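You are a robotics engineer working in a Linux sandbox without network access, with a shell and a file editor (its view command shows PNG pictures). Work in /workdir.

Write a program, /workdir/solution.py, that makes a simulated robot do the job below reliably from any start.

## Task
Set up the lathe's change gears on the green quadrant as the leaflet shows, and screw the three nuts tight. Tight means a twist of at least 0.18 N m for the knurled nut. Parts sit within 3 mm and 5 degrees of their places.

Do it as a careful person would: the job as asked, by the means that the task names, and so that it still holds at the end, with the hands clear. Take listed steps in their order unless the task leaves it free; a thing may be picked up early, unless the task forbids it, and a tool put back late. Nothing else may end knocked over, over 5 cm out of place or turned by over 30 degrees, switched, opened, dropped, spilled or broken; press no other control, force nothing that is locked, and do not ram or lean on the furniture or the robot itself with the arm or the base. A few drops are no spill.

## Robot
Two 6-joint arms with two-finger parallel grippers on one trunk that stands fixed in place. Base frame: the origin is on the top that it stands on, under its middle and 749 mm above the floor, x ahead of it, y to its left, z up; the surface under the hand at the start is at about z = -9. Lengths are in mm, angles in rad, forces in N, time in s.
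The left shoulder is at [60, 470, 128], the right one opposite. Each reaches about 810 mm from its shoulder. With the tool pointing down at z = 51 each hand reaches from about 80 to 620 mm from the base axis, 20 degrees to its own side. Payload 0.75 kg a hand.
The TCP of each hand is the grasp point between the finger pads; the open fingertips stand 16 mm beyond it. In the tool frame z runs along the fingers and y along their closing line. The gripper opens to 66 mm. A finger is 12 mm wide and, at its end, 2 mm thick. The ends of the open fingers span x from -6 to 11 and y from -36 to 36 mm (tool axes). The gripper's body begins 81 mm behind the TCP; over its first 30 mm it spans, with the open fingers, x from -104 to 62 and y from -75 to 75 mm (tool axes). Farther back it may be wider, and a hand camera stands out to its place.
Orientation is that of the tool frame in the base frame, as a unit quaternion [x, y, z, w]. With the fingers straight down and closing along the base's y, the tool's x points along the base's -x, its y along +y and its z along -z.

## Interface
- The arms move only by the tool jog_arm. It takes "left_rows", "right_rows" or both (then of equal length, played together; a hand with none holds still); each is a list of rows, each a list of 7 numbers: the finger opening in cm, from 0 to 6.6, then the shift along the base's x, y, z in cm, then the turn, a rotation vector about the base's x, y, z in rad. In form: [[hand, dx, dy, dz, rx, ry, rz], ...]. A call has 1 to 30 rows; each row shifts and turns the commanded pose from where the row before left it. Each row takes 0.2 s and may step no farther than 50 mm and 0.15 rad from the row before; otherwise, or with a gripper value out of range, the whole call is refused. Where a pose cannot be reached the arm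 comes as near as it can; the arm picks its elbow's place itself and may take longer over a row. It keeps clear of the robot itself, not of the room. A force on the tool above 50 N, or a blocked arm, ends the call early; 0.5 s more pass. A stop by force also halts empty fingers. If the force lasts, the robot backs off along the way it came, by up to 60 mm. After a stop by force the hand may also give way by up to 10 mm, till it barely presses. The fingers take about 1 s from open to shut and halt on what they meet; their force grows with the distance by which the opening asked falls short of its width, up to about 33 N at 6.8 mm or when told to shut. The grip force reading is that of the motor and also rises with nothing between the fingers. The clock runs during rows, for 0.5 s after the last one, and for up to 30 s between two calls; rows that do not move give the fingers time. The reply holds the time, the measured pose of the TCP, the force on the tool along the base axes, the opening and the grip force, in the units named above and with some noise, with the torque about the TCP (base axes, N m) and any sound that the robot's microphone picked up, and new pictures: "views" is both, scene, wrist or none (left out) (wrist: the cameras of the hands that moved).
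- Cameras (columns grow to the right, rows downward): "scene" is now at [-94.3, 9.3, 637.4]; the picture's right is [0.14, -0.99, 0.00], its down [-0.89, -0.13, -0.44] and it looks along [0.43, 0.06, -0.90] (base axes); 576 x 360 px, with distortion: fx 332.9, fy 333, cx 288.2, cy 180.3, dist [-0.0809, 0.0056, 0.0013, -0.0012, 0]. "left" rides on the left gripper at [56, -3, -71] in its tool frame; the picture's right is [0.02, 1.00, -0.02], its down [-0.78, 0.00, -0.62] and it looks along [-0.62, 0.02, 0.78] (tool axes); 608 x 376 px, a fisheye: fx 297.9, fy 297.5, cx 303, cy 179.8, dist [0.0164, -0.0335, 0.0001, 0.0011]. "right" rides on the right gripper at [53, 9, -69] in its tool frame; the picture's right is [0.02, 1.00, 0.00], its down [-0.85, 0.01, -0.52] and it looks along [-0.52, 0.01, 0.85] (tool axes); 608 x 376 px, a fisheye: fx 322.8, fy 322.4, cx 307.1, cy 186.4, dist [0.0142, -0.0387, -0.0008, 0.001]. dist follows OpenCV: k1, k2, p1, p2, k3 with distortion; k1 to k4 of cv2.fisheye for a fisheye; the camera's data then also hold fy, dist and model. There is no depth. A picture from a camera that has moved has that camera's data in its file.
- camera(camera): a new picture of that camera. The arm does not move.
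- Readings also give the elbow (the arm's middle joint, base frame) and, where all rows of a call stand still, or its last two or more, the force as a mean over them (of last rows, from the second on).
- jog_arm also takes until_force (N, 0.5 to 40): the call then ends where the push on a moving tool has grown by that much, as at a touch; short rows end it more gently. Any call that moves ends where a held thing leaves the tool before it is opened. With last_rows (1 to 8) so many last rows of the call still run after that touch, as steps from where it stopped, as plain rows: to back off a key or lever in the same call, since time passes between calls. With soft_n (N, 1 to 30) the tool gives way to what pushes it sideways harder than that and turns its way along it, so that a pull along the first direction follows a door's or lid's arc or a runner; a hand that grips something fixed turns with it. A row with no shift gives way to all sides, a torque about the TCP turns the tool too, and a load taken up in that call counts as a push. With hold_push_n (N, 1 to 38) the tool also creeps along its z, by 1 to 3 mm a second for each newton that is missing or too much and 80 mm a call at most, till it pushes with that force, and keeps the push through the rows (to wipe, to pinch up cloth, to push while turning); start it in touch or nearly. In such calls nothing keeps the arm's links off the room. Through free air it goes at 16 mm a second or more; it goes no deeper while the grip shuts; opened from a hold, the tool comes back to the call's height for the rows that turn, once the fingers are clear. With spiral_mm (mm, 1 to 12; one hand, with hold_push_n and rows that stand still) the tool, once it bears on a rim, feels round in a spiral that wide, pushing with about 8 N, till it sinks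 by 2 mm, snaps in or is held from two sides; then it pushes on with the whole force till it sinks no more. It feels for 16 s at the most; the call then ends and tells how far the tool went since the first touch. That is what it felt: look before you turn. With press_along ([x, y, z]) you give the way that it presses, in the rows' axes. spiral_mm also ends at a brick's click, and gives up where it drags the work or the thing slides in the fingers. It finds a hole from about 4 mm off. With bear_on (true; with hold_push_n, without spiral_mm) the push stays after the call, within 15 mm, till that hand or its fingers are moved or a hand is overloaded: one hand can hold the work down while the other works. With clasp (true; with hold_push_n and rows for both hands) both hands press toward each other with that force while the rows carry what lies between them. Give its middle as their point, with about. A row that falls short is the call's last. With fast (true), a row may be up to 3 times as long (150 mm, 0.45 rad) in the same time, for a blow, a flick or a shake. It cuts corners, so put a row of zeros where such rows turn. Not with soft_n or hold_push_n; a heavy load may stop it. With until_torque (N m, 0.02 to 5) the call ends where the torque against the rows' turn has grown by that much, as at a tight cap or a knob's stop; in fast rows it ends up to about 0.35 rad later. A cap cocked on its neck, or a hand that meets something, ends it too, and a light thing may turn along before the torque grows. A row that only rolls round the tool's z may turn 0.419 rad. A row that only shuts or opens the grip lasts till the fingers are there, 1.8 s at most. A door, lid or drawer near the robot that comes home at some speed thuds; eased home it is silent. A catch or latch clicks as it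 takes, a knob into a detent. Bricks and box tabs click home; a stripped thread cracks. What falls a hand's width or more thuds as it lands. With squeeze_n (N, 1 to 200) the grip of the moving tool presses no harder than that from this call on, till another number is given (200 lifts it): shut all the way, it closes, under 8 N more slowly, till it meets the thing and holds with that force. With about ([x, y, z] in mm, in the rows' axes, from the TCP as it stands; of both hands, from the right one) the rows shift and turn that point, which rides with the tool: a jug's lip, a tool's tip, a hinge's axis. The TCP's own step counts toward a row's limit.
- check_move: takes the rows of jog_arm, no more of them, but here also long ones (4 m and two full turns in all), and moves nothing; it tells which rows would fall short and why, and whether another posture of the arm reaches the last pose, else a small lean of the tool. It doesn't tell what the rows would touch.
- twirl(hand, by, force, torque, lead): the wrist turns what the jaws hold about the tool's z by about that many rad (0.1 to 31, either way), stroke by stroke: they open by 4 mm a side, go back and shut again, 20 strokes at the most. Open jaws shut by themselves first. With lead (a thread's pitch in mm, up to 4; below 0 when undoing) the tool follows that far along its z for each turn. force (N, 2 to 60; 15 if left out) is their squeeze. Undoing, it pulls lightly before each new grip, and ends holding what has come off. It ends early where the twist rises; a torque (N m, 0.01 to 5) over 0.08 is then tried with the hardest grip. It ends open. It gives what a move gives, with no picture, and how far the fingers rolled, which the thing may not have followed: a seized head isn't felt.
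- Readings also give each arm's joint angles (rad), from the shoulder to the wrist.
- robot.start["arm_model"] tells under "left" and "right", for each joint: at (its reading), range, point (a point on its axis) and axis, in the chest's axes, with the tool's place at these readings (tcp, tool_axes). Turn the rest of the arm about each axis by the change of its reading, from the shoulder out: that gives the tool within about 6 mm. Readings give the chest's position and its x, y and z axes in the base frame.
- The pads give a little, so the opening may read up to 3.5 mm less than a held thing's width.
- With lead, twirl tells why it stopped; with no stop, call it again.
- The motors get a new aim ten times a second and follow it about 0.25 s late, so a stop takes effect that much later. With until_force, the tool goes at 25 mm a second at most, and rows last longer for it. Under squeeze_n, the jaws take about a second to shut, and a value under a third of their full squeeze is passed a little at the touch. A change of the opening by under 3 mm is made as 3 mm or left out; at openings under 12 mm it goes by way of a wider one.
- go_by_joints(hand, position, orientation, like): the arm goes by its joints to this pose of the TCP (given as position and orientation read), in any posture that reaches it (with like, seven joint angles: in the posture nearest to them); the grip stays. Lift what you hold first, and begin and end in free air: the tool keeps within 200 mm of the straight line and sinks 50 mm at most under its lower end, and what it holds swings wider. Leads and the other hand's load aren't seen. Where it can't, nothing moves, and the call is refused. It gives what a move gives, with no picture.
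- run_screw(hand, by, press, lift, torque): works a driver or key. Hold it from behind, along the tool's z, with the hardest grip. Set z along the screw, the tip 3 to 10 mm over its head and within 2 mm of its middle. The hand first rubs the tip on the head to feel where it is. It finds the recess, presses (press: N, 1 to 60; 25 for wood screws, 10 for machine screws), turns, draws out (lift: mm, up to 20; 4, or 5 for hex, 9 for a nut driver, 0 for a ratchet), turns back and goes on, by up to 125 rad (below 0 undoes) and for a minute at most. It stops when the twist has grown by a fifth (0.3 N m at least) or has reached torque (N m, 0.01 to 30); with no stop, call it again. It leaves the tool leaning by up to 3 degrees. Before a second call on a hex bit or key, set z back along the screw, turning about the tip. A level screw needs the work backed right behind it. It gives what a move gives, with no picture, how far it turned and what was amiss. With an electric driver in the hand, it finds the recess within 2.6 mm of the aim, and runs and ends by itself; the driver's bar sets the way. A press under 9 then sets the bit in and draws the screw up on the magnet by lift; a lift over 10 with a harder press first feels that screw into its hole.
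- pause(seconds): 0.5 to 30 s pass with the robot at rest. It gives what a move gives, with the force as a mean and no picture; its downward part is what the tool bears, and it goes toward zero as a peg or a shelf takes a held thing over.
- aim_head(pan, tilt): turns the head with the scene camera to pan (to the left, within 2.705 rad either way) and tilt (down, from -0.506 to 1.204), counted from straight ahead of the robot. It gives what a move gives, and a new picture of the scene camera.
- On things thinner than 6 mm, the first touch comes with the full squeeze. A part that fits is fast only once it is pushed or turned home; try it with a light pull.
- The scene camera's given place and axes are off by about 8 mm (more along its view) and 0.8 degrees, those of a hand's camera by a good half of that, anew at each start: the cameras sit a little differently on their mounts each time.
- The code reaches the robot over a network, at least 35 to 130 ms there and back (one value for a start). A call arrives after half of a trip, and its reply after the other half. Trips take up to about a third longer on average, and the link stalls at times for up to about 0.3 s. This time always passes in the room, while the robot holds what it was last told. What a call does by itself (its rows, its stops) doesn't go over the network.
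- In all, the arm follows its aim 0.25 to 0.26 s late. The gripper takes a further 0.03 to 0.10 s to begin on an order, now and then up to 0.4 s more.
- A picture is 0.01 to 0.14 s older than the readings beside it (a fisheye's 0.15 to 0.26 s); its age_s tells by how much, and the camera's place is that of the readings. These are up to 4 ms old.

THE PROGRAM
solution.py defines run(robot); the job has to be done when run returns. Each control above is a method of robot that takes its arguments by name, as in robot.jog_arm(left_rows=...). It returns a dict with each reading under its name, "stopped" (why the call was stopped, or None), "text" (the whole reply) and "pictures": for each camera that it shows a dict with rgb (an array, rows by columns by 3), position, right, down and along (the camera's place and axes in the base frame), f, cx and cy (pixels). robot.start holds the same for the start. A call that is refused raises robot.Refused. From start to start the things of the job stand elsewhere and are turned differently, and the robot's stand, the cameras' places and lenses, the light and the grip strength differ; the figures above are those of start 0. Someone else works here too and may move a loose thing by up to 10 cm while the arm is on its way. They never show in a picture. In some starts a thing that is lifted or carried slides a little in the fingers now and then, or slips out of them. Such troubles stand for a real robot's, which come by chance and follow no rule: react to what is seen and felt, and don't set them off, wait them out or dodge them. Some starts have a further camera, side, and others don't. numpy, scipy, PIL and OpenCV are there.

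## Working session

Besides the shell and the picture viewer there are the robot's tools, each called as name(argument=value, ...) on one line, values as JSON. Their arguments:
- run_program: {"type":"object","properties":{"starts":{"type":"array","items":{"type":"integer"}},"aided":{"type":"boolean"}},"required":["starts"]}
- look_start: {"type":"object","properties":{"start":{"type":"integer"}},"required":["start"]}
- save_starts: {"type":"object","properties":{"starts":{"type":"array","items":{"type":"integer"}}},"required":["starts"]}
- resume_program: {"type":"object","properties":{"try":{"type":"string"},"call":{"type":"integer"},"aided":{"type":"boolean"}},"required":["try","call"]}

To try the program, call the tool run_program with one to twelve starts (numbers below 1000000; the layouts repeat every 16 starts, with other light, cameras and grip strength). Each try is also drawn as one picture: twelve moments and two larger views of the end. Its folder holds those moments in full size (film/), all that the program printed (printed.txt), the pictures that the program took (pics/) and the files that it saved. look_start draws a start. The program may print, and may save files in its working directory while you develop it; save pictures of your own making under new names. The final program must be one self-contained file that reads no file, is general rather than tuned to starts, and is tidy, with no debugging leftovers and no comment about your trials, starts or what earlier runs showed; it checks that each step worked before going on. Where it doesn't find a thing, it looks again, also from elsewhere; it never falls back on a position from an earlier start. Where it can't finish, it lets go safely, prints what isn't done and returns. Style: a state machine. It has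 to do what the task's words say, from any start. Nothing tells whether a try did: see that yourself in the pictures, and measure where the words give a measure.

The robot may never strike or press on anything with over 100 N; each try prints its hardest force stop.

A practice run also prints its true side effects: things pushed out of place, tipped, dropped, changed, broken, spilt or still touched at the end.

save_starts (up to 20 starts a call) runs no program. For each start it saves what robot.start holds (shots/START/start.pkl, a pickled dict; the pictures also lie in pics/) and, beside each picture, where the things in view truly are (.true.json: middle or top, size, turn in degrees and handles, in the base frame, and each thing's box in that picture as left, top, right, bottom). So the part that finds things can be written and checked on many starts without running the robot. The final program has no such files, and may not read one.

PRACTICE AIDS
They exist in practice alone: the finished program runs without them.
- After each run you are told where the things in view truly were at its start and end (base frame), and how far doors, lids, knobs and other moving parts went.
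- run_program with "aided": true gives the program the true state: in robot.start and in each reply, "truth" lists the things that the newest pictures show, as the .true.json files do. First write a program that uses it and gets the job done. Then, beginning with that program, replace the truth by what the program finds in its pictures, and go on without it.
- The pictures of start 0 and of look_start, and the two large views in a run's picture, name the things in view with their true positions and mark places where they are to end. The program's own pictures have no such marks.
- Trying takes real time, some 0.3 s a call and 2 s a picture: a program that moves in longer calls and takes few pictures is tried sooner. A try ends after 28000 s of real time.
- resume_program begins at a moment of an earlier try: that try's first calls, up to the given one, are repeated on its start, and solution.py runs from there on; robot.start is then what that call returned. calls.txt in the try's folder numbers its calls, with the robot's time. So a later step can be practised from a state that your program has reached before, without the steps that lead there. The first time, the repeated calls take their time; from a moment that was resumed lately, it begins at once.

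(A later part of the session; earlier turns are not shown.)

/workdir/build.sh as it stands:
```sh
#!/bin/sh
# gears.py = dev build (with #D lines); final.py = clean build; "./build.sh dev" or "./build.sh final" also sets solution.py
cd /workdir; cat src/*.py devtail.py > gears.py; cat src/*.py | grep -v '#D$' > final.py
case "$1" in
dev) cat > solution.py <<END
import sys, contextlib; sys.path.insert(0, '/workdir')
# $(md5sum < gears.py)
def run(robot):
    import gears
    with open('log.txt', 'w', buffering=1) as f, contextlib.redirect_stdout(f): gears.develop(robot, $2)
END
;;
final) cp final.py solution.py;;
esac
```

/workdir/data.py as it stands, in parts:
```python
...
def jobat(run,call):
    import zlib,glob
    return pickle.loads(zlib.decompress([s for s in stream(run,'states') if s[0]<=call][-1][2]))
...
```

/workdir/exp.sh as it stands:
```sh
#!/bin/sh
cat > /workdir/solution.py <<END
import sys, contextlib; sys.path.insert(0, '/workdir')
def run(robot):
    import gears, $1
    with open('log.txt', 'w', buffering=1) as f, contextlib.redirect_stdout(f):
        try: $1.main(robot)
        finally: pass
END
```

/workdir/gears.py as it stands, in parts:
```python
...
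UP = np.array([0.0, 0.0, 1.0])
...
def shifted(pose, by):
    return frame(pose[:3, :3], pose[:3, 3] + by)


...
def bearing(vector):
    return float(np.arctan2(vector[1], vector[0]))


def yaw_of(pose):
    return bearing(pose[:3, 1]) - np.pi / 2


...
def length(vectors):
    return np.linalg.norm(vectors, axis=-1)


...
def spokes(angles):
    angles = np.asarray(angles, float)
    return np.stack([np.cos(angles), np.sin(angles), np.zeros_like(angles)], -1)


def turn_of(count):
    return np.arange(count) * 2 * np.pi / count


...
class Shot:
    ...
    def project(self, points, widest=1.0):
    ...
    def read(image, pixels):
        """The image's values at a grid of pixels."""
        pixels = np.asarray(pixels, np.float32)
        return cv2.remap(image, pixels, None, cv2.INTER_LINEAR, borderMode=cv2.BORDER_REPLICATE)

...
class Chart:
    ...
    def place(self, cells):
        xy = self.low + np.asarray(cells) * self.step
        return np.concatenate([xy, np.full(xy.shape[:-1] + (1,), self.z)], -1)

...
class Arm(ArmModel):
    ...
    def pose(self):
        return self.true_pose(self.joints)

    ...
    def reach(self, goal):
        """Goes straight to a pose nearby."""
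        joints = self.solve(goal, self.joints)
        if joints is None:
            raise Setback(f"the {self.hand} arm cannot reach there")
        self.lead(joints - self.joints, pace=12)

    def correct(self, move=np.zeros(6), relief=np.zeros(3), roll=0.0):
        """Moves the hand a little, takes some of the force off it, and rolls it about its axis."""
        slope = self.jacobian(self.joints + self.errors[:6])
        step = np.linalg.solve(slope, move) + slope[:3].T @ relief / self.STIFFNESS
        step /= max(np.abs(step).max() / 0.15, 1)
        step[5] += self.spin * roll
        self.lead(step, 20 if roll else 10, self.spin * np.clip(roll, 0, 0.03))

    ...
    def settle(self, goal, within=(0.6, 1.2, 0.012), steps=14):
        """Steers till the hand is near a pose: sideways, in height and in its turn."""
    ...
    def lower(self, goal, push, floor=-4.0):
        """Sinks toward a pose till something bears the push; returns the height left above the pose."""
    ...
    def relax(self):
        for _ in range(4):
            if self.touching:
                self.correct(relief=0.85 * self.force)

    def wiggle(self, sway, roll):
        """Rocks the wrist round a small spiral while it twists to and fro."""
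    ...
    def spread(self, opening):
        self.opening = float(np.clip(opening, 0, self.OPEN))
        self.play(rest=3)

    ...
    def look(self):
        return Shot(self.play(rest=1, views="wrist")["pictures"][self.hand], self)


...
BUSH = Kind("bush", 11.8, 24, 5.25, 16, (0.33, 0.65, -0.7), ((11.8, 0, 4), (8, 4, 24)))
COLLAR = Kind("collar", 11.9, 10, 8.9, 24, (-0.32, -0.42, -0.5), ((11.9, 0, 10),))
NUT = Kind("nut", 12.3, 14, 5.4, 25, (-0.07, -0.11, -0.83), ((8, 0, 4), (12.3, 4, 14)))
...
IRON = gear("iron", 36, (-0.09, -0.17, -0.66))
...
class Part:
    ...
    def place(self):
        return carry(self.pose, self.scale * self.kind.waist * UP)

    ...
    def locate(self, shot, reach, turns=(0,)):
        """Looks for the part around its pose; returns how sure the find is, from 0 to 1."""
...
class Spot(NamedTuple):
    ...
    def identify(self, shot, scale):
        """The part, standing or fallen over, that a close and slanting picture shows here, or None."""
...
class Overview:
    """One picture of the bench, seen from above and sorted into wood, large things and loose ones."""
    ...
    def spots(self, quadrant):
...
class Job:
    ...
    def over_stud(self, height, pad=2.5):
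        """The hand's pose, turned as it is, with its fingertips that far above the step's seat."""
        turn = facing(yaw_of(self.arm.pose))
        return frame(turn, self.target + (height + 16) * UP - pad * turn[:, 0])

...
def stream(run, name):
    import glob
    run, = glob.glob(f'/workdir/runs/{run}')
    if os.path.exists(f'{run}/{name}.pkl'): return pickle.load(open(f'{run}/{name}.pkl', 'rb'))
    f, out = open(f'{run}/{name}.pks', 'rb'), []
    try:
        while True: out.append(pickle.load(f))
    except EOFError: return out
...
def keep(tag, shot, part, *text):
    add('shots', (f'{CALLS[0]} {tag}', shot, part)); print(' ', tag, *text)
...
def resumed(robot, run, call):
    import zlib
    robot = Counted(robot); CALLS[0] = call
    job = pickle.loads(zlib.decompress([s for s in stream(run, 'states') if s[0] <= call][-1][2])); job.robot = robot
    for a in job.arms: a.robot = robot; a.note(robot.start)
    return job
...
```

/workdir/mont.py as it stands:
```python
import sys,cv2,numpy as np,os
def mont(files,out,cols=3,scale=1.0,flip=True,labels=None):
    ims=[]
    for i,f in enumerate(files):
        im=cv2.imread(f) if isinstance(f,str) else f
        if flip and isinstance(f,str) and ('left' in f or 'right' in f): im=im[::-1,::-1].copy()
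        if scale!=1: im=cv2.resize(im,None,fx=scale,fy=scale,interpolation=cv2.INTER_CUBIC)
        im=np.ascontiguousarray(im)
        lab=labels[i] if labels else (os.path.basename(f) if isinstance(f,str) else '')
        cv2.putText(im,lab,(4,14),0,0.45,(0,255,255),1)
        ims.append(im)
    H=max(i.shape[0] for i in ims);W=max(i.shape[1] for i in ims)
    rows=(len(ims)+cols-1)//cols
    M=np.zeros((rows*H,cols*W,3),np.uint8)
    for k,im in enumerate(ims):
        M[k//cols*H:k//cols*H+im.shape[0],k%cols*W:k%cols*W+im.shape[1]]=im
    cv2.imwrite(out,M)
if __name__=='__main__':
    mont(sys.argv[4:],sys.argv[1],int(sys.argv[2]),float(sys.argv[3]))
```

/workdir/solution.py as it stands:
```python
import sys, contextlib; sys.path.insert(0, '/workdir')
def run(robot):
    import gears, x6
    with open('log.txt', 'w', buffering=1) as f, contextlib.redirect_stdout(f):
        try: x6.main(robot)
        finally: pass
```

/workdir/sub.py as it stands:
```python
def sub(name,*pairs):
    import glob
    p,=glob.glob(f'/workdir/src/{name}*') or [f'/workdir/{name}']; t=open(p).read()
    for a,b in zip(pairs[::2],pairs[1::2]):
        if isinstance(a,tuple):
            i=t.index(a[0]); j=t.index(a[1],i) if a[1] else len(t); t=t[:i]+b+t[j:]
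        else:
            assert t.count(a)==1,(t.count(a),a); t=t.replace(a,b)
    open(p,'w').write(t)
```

```bash
cd /workdir && export OMP_NUM_THREADS=1 OPENBLAS_NUM_THREADS=1; python3 - <<'E'
from sub import sub
sub('h_', '''NUT: (np.pi / 2, np.pi)}
''','''NUT: (np.pi / 2, np.pi)}
# Small parts are much alike in outline, but differ in how much redder than blue they are.
WARMTH = {BUSH: (0.3, np.inf), COLLAR: (-np.inf, -0.3), NUT: (-0.42, 0.05)}
''','''    def find_teeth(self, shot):''','''    def off_colour(self, shot):
        """By how much the picture is too warm or too cold here for this part, allowing for its tint."""
        rings = np.multiply.outer((4, 6, 8, 10, 24, 28, 32, 36), spokes(turn_of(24))) @ shot.pose[:3, :3].T
        own, around = shot.read(shot.colours, shot.project(self.place + rings)).reshape(2, -1, 4)
        red, _, blue, _ = np.log(own.mean(0) + 10) - 0.5 * np.log(np.median(around, axis=0) + 10)
        least, most = WARMTH.get(self.kind, (-np.inf, np.inf))
        return max(least - (red - blue), red - blue - most, 0)

    def find_teeth(self, shot):''')
sub('i_','''                sure = part.locate(shot, 9, turns)
''','''                sure = part.locate(shot, 9, turns) - min(part.off_colour(shot), 0.2)
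''')
E
./build.sh; cat > t_a2.py <<'E'
from data import *
import glob,collections
for d in sorted(glob.glob('runs/041*')):
    r=d[5:]; j=jobat(r,200)
    for s,sh,p in stream(r,'spots'):
        if p and not p.kind.drums: continue
        q=s.identify(sh,j.scale)
        if (p and (p.kind,p.tilt))!=(q and (q.kind,q.tilt)) or q and q.sure<p.sure-.01: print(r,s.place[:2],p and p.finds,'->',q and q.finds)
for r,at in (('043_start50',(349,-224)),('043_start54',(255,181)),('043_start70',(327,-150))):
    j=jobat(r,9999)
    for tag,sh,p in [x for x in stream(r,'shots') if 'far' in x[0] and length(x[2].place[:2]-at)<9][:2]:
        l=min(Overview(sh,j.bench,p.place).spots(j.quadrant),key=lambda s:length(s.place[:2]-at)); q=l.identify(sh,j.scale); print(r,p.finds,'->',q and q.finds)
E
timeout 570 python3 t_a2.py
```

```text
041_start206 [569.19 -59.08] co0:0.24 co2:0.43 nu0:0.23 nu2:0.35 nu3:0.25 -> None
043_start50 co2:0.63 nu2:0.58 -> co2:0.45 nu2:0.59
043_start50 co2:0.62 nu2:0.59 nu3:0.38 -> co2:0.43 nu2:0.60
043_start54 bu3:0.64 nu0:0.69 -> bu3:0.57 nu0:0.48
043_start54 bu3:0.57 nu0:0.67 -> bu0:0.35 bu3:0.59 nu0:0.45
043_start70 co2:0.62 nu2:0.62 -> co2:0.45 nu2:0.62
043_start70 bu0:0.28 co0:0.34 co2:0.39 nu0:0.32 nu2:0.37 nu3:0.50 -> co2:0.26 nu0:0.35 nu2:0.37 nu3:0.49
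```

```bash
cd /workdir; grep -A16 "== steel" runs/038_start10/log.txt | cut -c1-130; cat > x7.py <<'E'
from gears import *
def main(robot):
    j=resumed(robot,'038_start10',530); a=j.arm
    def tell(tag):
        r=j.robot.camera(camera='scene'); r2=j.robot.camera(camera=a.hand)
        print(tag,'hand yaw %.1f'%np.degrees(yaw_of(a.pose)),a.force,a.reply[a.hand+'_ft_torque'],{t['name'][:5]:(t['centre'],t['yaw'],t['tilt']) for t in r['truth']+r2['truth'] if t['name'][:4] in('stee','iron')})
    print('est iron %.1f steel %.1f toward %.1f'%(np.degrees(j.fitted[IRON].yaw),np.degrees(j.part.yaw),np.degrees(bearing(j.target-j.fitted[IRON].place))))
    tell('released')
    top=j.over_stud(j.part.height)
    def press(h):
        a.settle(shifted(top,(h+6)*UP),(1.5,2,.02)); a.spread(21*j.scale); a.settle(shifted(top,(h+4)*UP),(.6,2,.012)); h=a.lower(top,38); tell('pressed %.1f'%h); return h
    h=press(j.released_at)
    a.relax(); a.reach(shifted(top,45*UP)); a.spread(66); keep('stall',a.look(),j.part)
    for k in range(2):
        a.correct(roll=1.2*(1-2*k)*(1+k)); keep('stall',a.look(),j.part)
    a.correct(roll=1.2); tell('looked'); h=press(h)
    for roll in(.15,-.25):
        if h>2.2: a.wiggle(0,roll); h=a.lower(top,38); tell('wiggled %.1f'%h)
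    for roll in (.05,.05,.05,-.1,-.1,-.1):
        if h>2.2: a.correct(roll=roll); h=a.pose[2,3]-top[2,3]; tell('rolled %.2f %.1f'%(roll,h))
    a.relax()
E
./exp.sh x7
```

```text
463 survey == steel gear on the first stud
466 search   far [377.5 124.1] unlike 1.0 st0:0.99
469 approach   seen left sure 0.82 [-0.   0.3  0.4]
473 grasp   shut w -0.8 sure 0.56 [ 1.2  0.2 -0.6]
494 carry   hover sure 0.84 [ 0.5  0.2 -6.8] stretch 504
501 thread   lowered 12.3 [ 0.4 -0.8] [ 0.4  1.6 15.4]
530 press   stalled 8.2
  stalled 8.0
  pressed 8.0 [-0.3 -1.3] [-1.2  5.7 39. ]
Setback in press: the steel gear is not home
567 recover
569 press   stalled 8.3
Setback in press: the left arm was stopped: stopped in row 6 (left hand): the force on the tool passed its limit at 58 N (the read
615 recover
617 press   pressed 0.9 [-0.3  0.3] [-3.4  3.8 40.8]
663 inspect   after sure 0.58 [-0.3  0.9  0.1]
665 survey == collar on the last stud
```

resume_program(try="038_start10", call=530, aided=true)

```text
start 10: the program ran to its end; ended at 767 s after 75 calls; force stops 0; side effects: the hand isn't clear of cg bush; picture: runs/044_start10/film.png
truly, at the start (base frame, mm): steel change gear middle [375.0, 128.0, 2.0], turned 120.0 degrees; iron change gear middle [161.0, -52.0, 2.0], turned -66.0 degrees; brass change gear middle [209.0, 91.0, 2.0], turned 45.0 degrees; fibre change gear middle [268.0, -183.0, 2.0], turned -131.0 degrees; gear bush middle [347.0, -17.0, 9.0], turned -130.0 degrees; gear bush middle [305.0, 219.0, 9.0], turned 71.0 degrees; gear bush middle [56.0, 224.0, 9.0], turned 60.0 degrees; spacer collar middle [80.0, -106.0, 2.0], turned 172.0 degrees; spacer collar middle [332.0, -312.0, 2.0], turned -38.0 degrees; tie bar middle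 [462.0, -208.0, 1.0], turned 13.0 degrees; knurled nut middle [84.0, 124.0, 4.0], turned -37.0 degrees; knurled nut middle [332.0, 136.0, 4.0], turned -130.0 degrees; knurled nut middle [392.0, -9.0, 4.0], turned -52.0 degrees; nylon change gear middle [347.0, 284.0, 2.0], turned -87.0 degrees; leaflet middle [625.0, 78.0, 125.0], turned -75.0 degrees
truly, at the end (base frame, mm): steel change gear middle [275.0, 19.0, 35.0], turned 54.0 degrees; iron change gear middle [283.0, -22.0, 35.0], turned -28.0 degrees; brass change gear middle [209.0, 91.0, 2.0], turned 45.0 degrees; fibre change gear middle [268.0, -183.0, 2.0], turned -131.0 degrees; gear bush middle [283.0, -22.0, 38.0], turned -75.0 degrees; gear bush middle [275.0, 19.0, 38.0], turned 20.0 degrees; gear bush middle [291.0, -62.0, 38.0], turned 124.0 degrees; spacer collar middle [80.0, -106.0, 2.0], turned 172.0 degrees; spacer collar middle [332.0, -312.0, 2.0], turned -38.0 degrees; tie bar middle [462.0, -208.0, 1.0], turned 13.0 degrees; knurled nut middle [84.0, 124.0, 4.0], turned -37.0 degrees; knurled nut middle [332.0, 136.0, 4.0], turned -130.0 degrees; knurled nut middle [392.0, -9.0, 4.0], turned -52.0 degrees; nylon change gear middle [347.0, 284.0, 2.0], turned -87.0 degrees; leaflet middle [625.0, 78.0, 125.0], turned -75.0 degrees
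```

```bash
cd /workdir && cat runs/044*/log.txt; cat pr.py
```

```text
est iron 40.9 steel -72.3 toward 100.1
released hand yaw -87.2 [ 0.7 -1.9 -0. ] [-0.02, -0.01, 0.03] {'steel': ([275.0, 18.0, 45.0], 55.0, 1), 'iron ': ([283.0, -22.0, 35.0], -28.0, 0)}
pressed 0.9 hand yaw -87.0 [ 4.1 -4.6 36.7] [-0.11, 0.28, -0.01] {'steel': ([275.0, 19.0, 35.0], 55.0, 0), 'iron ': ([283.0, -22.0, 35.0], -28.0, 0)}
  stall
  stall
  stall
looked hand yaw -87.0 [ 0.  -0.4 -1.5] [0.02, -0.02, 0.03] {'steel': ([275.0, 19.0, 35.0], 53.0, 0), 'iron ': ([283.0, -22.0, 35.0], -28.0, 0)}
pressed 1.0 hand yaw -86.9 [-0.4  4.  38.7] [0.04, 0.08, -0.07] {'steel': ([275.0, 18.0, 35.0], 54.0, 0), 'iron ': ([283.0, -22.0, 35.0], -28.0, 0)}
import sys,glob,itertools
from data import *
for run in sys.argv[1:]:
    run,=glob.glob('runs/'+run); print(run)
    T=stream(run[5:],'trace')
    for tag,g in itertools.groupby(T,lambda t:t[1]):
        if tag!='press': continue
        g=list(g); j=jobat(run[5:],g[0][0]); top=j.target[2]+j.part.height+16; out=[]
        for a,b in zip(g,g[1:]):
            if b[5][2]>8 and a[4][2,3]-b[4][2,3]>0.8: out.append('%.0f:%.0f'%(b[4][2,3]-top,b[5][2]))
        print(' ',j.step.kind.name[:5],' '.join(out),'| end %.1f'%(g[-3][4][2,3]-top))
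```

```bash
cd /workdir && python3 - <<'E'
from sub import sub
sub('x7.py',"'038_start10',530","'038_start10',567","    h=press(j.released_at)\n","    h=8\n","in('stee','iron')})","in('stee','iron')},[(t['centre'],t['yaw'],t['tilt']) for t in r2['truth'] if 'bush' in t['name'] and t['centre'][1]>0])")
E
./exp.sh x7
```

```text
(no output)
```

resume_program(try="038_start10", call=567, aided=true)

```text
start 10: the program ran to its end; ended at 793 s after 50 calls; force stops 0; side effects: the hand isn't clear of cg bush; picture: runs/045_start10/film.png
truly, at the start (base frame, mm): steel change gear middle [375.0, 128.0, 2.0], turned 120.0 degrees; iron change gear middle [161.0, -52.0, 2.0], turned -66.0 degrees; brass change gear middle [209.0, 91.0, 2.0], turned 45.0 degrees; fibre change gear middle [268.0, -183.0, 2.0], turned -131.0 degrees; gear bush middle [347.0, -17.0, 9.0], turned -130.0 degrees; gear bush middle [305.0, 219.0, 9.0], turned 71.0 degrees; gear bush middle [56.0, 224.0, 9.0], turned 60.0 degrees; spacer collar middle [80.0, -106.0, 2.0], turned 172.0 degrees; spacer collar middle [332.0, -312.0, 2.0], turned -38.0 degrees; tie bar middle [462.0, -208.0, 1.0], turned 13.0 degrees; knurled nut middle [84.0, 124.0, 4.0], turned -37.0 degrees; knurled nut middle [332.0, 136.0, 4.0], turned -130.0 degrees; knurled nut middle [392.0, -9.0, 4.0], turned -52.0 degrees; nylon change gear middle [347.0, 284.0, 2.0], turned -87.0 degrees; leaflet middle [625.0, 78.0, 125.0], turned -75.0 degrees
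truly, at the end (base frame, mm): steel change gear middle [275.0, 18.0, 35.0], turned 59.0 degrees; iron change gear middle [283.0, -22.0, 35.0], turned -31.0 degrees; brass change gear middle [209.0, 91.0, 2.0], turned 45.0 degrees; fibre change gear middle [268.0, -183.0, 2.0], turned -131.0 degrees; gear bush middle [283.0, -22.0, 38.0], turned -78.0 degrees; gear bush middle [275.0, 18.0, 38.0], turned 26.0 degrees; gear bush middle [291.0, -62.0, 38.0], turned 124.0 degrees; spacer collar middle [80.0, -106.0, 2.0], turned 172.0 degrees; spacer collar middle [332.0, -312.0, 2.0], turned -38.0 degrees; tie bar middle [462.0, -208.0, 1.0], turned 13.0 degrees; knurled nut middle [84.0, 124.0, 4.0], turned -37.0 degrees; knurled nut middle [332.0, 136.0, 4.0], turned -130.0 degrees; knurled nut middle [392.0, -9.0, 4.0], turned -52.0 degrees; nylon change gear middle [347.0, 284.0, 2.0], turned -87.0 degrees; leaflet middle [625.0, 78.0, 125.0], turned -75.0 degrees
```

```bash
cd /workdir && cat runs/045*/log.txt; cat tr.py; python3 tr.py 038_start10 534 664 | cut -c1-130 | awk 'NR%2==0'
```

```text
est iron 40.9 steel -72.3 toward 100.1
released hand yaw -87.5 [ 0.9 -2.6 -1.3] [-0.01, -0.04, 0.05] {'steel': ([275.0, 19.0, 42.0], 55.0, 7), 'iron ': ([283.0, -22.0, 35.0], -25.0, 3)} [([275.0, 18.0, 38.0], 21.0, 2)]
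  stall
  stall
  stall
looked hand yaw -87.2 [ 0.9  0.3 -1.5] [-0.04, 0.02, 0.04] {'steel': ([275.0, 18.0, 42.0], 55.0, 6), 'iron ': ([283.0, -22.0, 35.0], -25.0, 3)} [([275.0, 18.0, 38.0], 22.0, 1)]
pressed 8.0 hand yaw -87.5 [-2.9  6.1 37.7] [-0.11, -0.14, -0.02] {'steel': ([275.0, 18.0, 42.0], 55.0, 7), 'iron ': ([283.0, -22.0, 36.0], -25.0, 4)} [([275.0, 18.0, 38.0], 22.0, 1)]
wiggled 8.0 hand yaw -87.7 [-1.9  5.3 37.5] [-0.11, -0.08, -0.09] {'steel': ([275.0, 18.0, 42.0], 55.0, 7), 'iron ': ([283.0, -22.0, 36.0], -25.0, 4)} [([275.0, 18.0, 38.0], 21.0, 1)]
wiggled 0.8 hand yaw -87.7 [-1.2  1.2 40.8] [0.19, -0.06, 0.16] {'steel': ([275.0, 18.0, 35.0], 59.0, 0), 'iron ': ([283.0, -22.0, 35.0], -31.0, 3)} [([275.0, 18.0, 38.0], 26.0, 0)]
import sys,pickle,glob
from gears import *
run,=glob.glob(f'/workdir/runs/{sys.argv[1]}'); a,b=map(int,sys.argv[2:4])
for n,tag,h,t,P,F,T,w,aim,q in stream(sys.argv[1],'trace'):
    if a<=n<=b: print(n,tag[:5],h[0],P[:3,3],P[:2,2]*1e3,F,T,w,'%.2f %.0f'%(q[5],1e3*(aim[5]-q[5])))
535 press l [278.9  12.6  74.4] [2.4 2.2] [ 0.7 -2.  -0.9] [0.01, 0.0, -0.03] 20.9 -0.46 -1
537 press l [278.6  12.4  73.7] [ 3.4 -0.2] [ 3.3 -6.1 -0.2] [0.07, 0.03, -0.02] 20.9 -0.46 -1
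539 press l [278.5  14.2  72.1] [5.1 1.1] [-1.1 -1.3  0.3] [0.06, 0.0, -0.04] 20.9 -0.46 -1
541 press l [278.5  13.9  70.7] [3.1 1. ] [-0.6  1.7  0.1] [-0.02, -0.03, 0.03] 20.9 -0.46 -1
543 press l [278.2  14.   67.3] [0.6 5.9] [-1.4  2.2  1.3] [0.03, -0.03, 0.05] 20.9 -0.46 0
545 press l [278.3  13.8  67.1] [-0.7  3.1] [-1.3  2.2 10.4] [0.25, 0.06, -0.03] 20.9 -0.46 0
547 press l [278.7  13.6  66.2] [ 3.2 -4.5] [-2.1  3.1 18.5] [0.25, 0.09, 0.04] 20.9 -0.46 0
549 press l [278.8  13.7  65.9] [ 4.6 -3.3] [-3.1  7.1 22.9] [0.0, 0.02, 0.05] 20.9 -0.46 0
551 press l [278.9  14.7  65. ] [0.9 5.1] [-4.1  6.  29.4] [-0.07, -0.07, -0.03] 20.9 -0.46 0
553 press l [278.9  14.8  64.5] [-0.3  7.8] [-2.4  6.5 36.7] [-0.08, -0.01, -0.01] 20.9 -0.46 2
555 press l [278.9  14.6  64.1] [-0.3  7.7] [-2.7  5.2 38.8] [0.05, 0.04, -0.05] 20.9 -0.46 5
557 press l [278.9  14.6  64.1] [-0.3  7.7] [-2.5  6.4 37.5] [-0.03, -0.04, -0.02] 20.9 -0.46 6
559 press l [278.7  14.8  64. ] [1.  8.5] [-1.4  5.  40.1] [0.0, -0.04, -0.15] 20.9 -0.46 9
561 press l [278.7  14.7  63.9] [1.3 8. ] [-0.8  4.2 42.8] [0.07, 0.01, 0.01] 20.9 -0.46 8
563 press l [278.9  14.8  63.9] [3.5 9. ] [-2.5  5.2 38. ] [0.07, -0.02, 0.23] 20.9 -0.43 -18
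565 press l [278.8  14.8  63.9] [3.1 9.8] [-1.9  5.9 40.1] [-0.01, -0.11, 0.21] 20.9 -0.45 -15
567 press l [278.8  15.   64. ] [-2.7  8.8] [ 0.5 -1.7 -1. ] [-0.04, 0.01, 0.04] 20.9 -0.47 -4
570 press l [276.5  18.3  89. ] [-16.4  40.8] [-0.7 -1.6  2.5] [0.03, 0.04, -0.05] 20.9 -0.46 5
572 press l [277.1  14.7  80.4] [-9.7 22.7] [ 1.7 -3.5  1.1] [0.04, 0.05, -0.03] 20.9 -0.46 2
574 press l [277.7  13.3  79.6] [-4.5  9.7] [ 2.3 -4.4  0.6] [0.05, -0.02, -0.01] 20.9 -0.46 0
576 press l [277.6  13.4  79.2] [-3.6  7.8] [ 2.7 -5.2 -0.2] [0.05, 0.01, 0.03] 20.9 -0.46 -7
578 press l [277.6  13.   78.8] [-2.7  5.7] [ 1.9 -5.2  0. ] [0.05, 0.03, 0.06] 20.9 -0.46 -6
580 press l [278.2  15.1  80.6] [0.2 2.3] [-1.7  3.7 -0.3] [0.0, 0.02, -0.08] 20.9 -0.47 4
582 press l [279.   14.   79.5] [0.6 1.7] [-1.8  4.7 -1.1] [-0.04, -0.05, -0.02] 20.9 -0.47 4
584 press l [279.1  13.8  79.7] [0.5 2. ] [-1.   4.5 -0.3] [-0.05, -0.01, -0.06] 20.9 -0.47 5
586 press l [279.5  12.6  79.9] [ 1.5 -0.4] [ 1.3 -2.8 -0.5] [0.05, -0.02, 0.0] 20.9 -0.46 5
588 press l [279.   13.9  78.8] [0.7 1.4] [ 3.2 -4.4 -0.5] [0.03, 0.03, -0.06] 20.9 -0.46 6
590 press l [277.9  13.3  76.9] [ 1.3 -0.2] [ 0.2 -1.6  0.7] [0.03, 0.02, -0.04] 20.9 -0.46 4
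592 press l [278.   13.1  75. ] [ 3.  -3.8] [ 1.6 -1.   0.8] [0.03, 0.01, -0.01] 20.9 -0.46 3
594 press l [278.   13.   74.3] [ 3.6 -5.1] [ 0.  -0.4  0.9] [0.03, 0.01, 0.04] 20.9 -0.46 2
596 press l [277.   15.3  67.9] [-4.3 11.6] [-2.1  3.1 -0.1] [-0.03, -0.04, 0.05] 20.9 -0.46 0
598 press l [279.   13.3  67.1] [-0.3  1. ] [-0.7 -0.3  0.2] [0.01, 0.0, 0.04] 20.9 -0.47 -2
600 press l [279.1  12.9  65.3] [ 1.9 -3.6] [ 0.1 -0.7  0.8] [0.04, 0.03, 0.05] 20.9 -0.47 1
602 press l [279.2  13.   64. ] [ 2.7 -5.1] [ 0.1 -1.   9.1] [0.05, 0.1, 0.0] 20.9 -0.47 1
604 press l [279.1  13.3  64. ] [ 3.4 -6.6] [-0.1 -0.8 13.2] [0.01, 0.04, 0.01] 20.9 -0.47 1
606 press l [279.1  13.4  64. ] [ 2.6 -2.9] [-0.1  1.3 25.2] [0.01, 0.09, -0.03] 20.9 -0.47 2
608 press l [279.2  13.4  64.1] [ 2.9 -3.4] [-1.3  3.8 31.4] [-0.13, 0.0, -0.01] 20.9 -0.47 4
610 press l [279.2  13.5  64.1] [ 4.3 -2.4] [-2.   4.5 35.5] [-0.15, -0.09, 0.0] 20.9 -0.47 3
612 press l [279.2  13.6  64.2] [ 4.3 -2.3] [-1.8  5.1 41.5] [-0.13, -0.09, -0.04] 20.9 -0.47 5
614 press l [279.1  13.6  64.2] [ 4.2 -2.2] [-1.6  2.9 43.5] [-0.1, -0.01, -0.04] 20.9 -0.47 6
616 recov l [280.1  11.7 133.7] [-0.1  3.8] [-0.9  0.4 -1.5] [-0.02, -0.01, -0.03] 20.9 -0.52 -8
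619 press l [277.1  16.2  81.6] [-10.2  24.5] [ 0.8 -0.6  1.2] [0.03, 0.01, -0.02] 20.9 -0.52 5
621 press l [277.9  14.4  80.9] [-5.7 15.3] [ 2.1 -3.4  0.1] [0.01, 0.02, 0.0] 20.9 -0.52 3
623 press l [278.7  12.6  80. ] [-1.   5.2] [ 2.1 -4.   1.1] [0.01, 0.02, -0.01] 20.9 -0.52 3
625 press l [278.6  12.6  79.2] [-0.8  4.6] [ 1.9 -3.1  0.2] [0.01, 0.03, -0.05] 20.9 -0.52 3
627 press l [277.9  14.3  74.8] [-2.3  7.8] [ 2.7 -4.4 -0.5] [0.04, -0.02, -0.04] 20.9 -0.52 3
629 press l [276.8  13.5  78.5] [ 0.4 -0.2] [ 1.7 -2.7 -0.5] [0.02, -0.01, 0.02] 20.9 -0.52 0
631 press l [277.4  14.6  79.9] [-1.   4.8] [-0.9  2.8  0.3] [0.03, -0.02, 0.04] 20.9 -0.52 -1
633 press l [278.1  13.   79.8] [ 2.3 -2.4] [-2.3  3.4 -2. ] [-0.02, -0.03, 0.02] 20.9 -0.52 -1
635 press l [278.9  11.8  79.8] [ 5.6 -8.8] [-0.3 -0.5  1.8] [0.03, 0.01, 0.07] 20.9 -0.52 -1
637 press l [278.   13.1  76.6] [0.3 1.7] [-0.1  0.5  1.1] [0.04, 0.05, 0.01] 20.9 -0.52 -1
639 press l [278.6  13.7  73.7] [3.1 1. ] [ 2.4 -3.9 -0.8] [0.03, 0.05, 0.03] 20.9 -0.52 -2
641 press l [278.5  13.1  70.8] [ 5.2 -4. ] [ 1.2 -1.7  0.9] [0.05, 0.06, 0.02] 20.9 -0.52 -2
643 press l [277.8  13.9  67.8] [0.2 2.1] [-0.1  0.6  1. ] [0.01, -0.01, 0.01] 20.9 -0.52 -1
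645 press l [278.3  13.5  63.7] [2.6 1.3] [0.8 1.  0.8] [0.0, 0.04, -0.04] 20.9 -0.52 8
647 press l [278.8  12.7  62.7] [ 4.2 -1.7] [ 0.2 -1.3  1.2] [0.08, 0.04, -0.02] 20.9 -0.53 8
649 press l [278.5  13.7  59. ] [ 3.5 -0.3] [-0.2 -0.3  0.5] [0.0, 0.02, -0.05] 20.9 -0.52 8
651 press l [278.2  13.2  56.5] [2.8 0.6] [-0.4 -0.2  3.2] [0.02, 0.04, -0.04] 20.9 -0.53 8
653 press l [278.4  13.   56.6] [ 4.  -1.9] [ 1.4 -1.  10.6] [0.09, 0.18, -0.06] 20.9 -0.52 8
655 press l [278.5  13.1  56.6] [ 3.  -3.3] [-0.9  2.8 15.9] [-0.02, 0.1, -0.06] 20.9 -0.52 1
657 press l [278.6  13.2  56.7] [ 1.7 -4. ] [-1.5  4.  24.5] [0.01, 0.21, -0.02] 20.9 -0.52 -2
659 press l [278.6  13.3  56.7] [ 2.3 -5.2] [-1.7  1.2 34.4] [0.06, 0.22, 0.13] 20.9 -0.52 -7
661 press l [278.6  13.3  56.7] [ 2.3 -5.2] [-1.9  1.8 40.9] [0.15, 0.02, 0.07] 20.9 -0.52 -3
663 press l [277.8  15.2  56.5] [-3.3  2.7] [ 0.8 -0.6  0.2] [-0.04, -0.07, 0.01] 20.9 -0.53 2
```

```bash
cd /workdir && ls && cat build.sh && wc -l src/*
```

```text
__pycache__
a.txt
an1.py
an2.py
an3.py
b.txt
build.sh
cal0.pkl
cal10.pkl
cal2.pkl
cal4.pkl
cal5.pkl
cal6.pkl
cal7.pkl
cal8.pkl
data.py
dev.py
devtail.py
ends.py
exp.sh
final.py
final_v1.py
gears.py
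lab.py
mkset.py
mont.py
old
p_all.py
pics
plot.py
pr.py
probe_survey.py
q101.pkl
rep.sh
rr.py
runs
set1.pkl
sfm.py
sfm0.pkl
sfm1.pkl
sfm3.pkl
sfm9.pkl
shots
solution.py
src
src_028
src_v1
st.py
start0
sub.py
t1.py
t_a1.py
t_a2.py
t_b.py
t_c.py
t_cal.py
t_d.py
t_e.py
t_f.py
t_g.py
t_h.py
t_i.py
t_k.py
t_l.py
t_m.py
t_n.py
t_o.py
t_p.py
t_q.py
t_r.py
t_s.py
t_t.py
t_u.py
t_v.py
t_w.py
t_x.py
t_y.py
t_z.py
tr.py
view
x1.py
x2.py
x3.py
x4.py
x5.py
x6.py
x7.py
#!/bin/sh
# gears.py = dev build (with #D lines); final.py = clean build; "./build.sh dev" or "./build.sh final" also sets solution.py
cd /workdir; cat src/*.py devtail.py > gears.py; cat src/*.py | grep -v '#D$' > final.py
case "$1" in
dev) cat > solution.py <<END
import sys, contextlib; sys.path.insert(0, '/workdir')
# $(md5sum < gears.py)
def run(robot):
    import gears
    with open('log.txt', 'w', buffering=1) as f, contextlib.redirect_stdout(f): gears.develop(robot, $2)
END
;;
final) cp final.py solution.py;;
esac
  120 src/a_geometry.py
  113 src/b_shot.py
   74 src/c_model.py
  166 src/d_arm.py
  137 src/e_calib.py
   85 src/f_outline.py
   65 src/g_quadrant.py
  201 src/h_parts.py
  144 src/i_bench.py
  105 src/j_room.py
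  497 src/k_job.py
 1707 total
```

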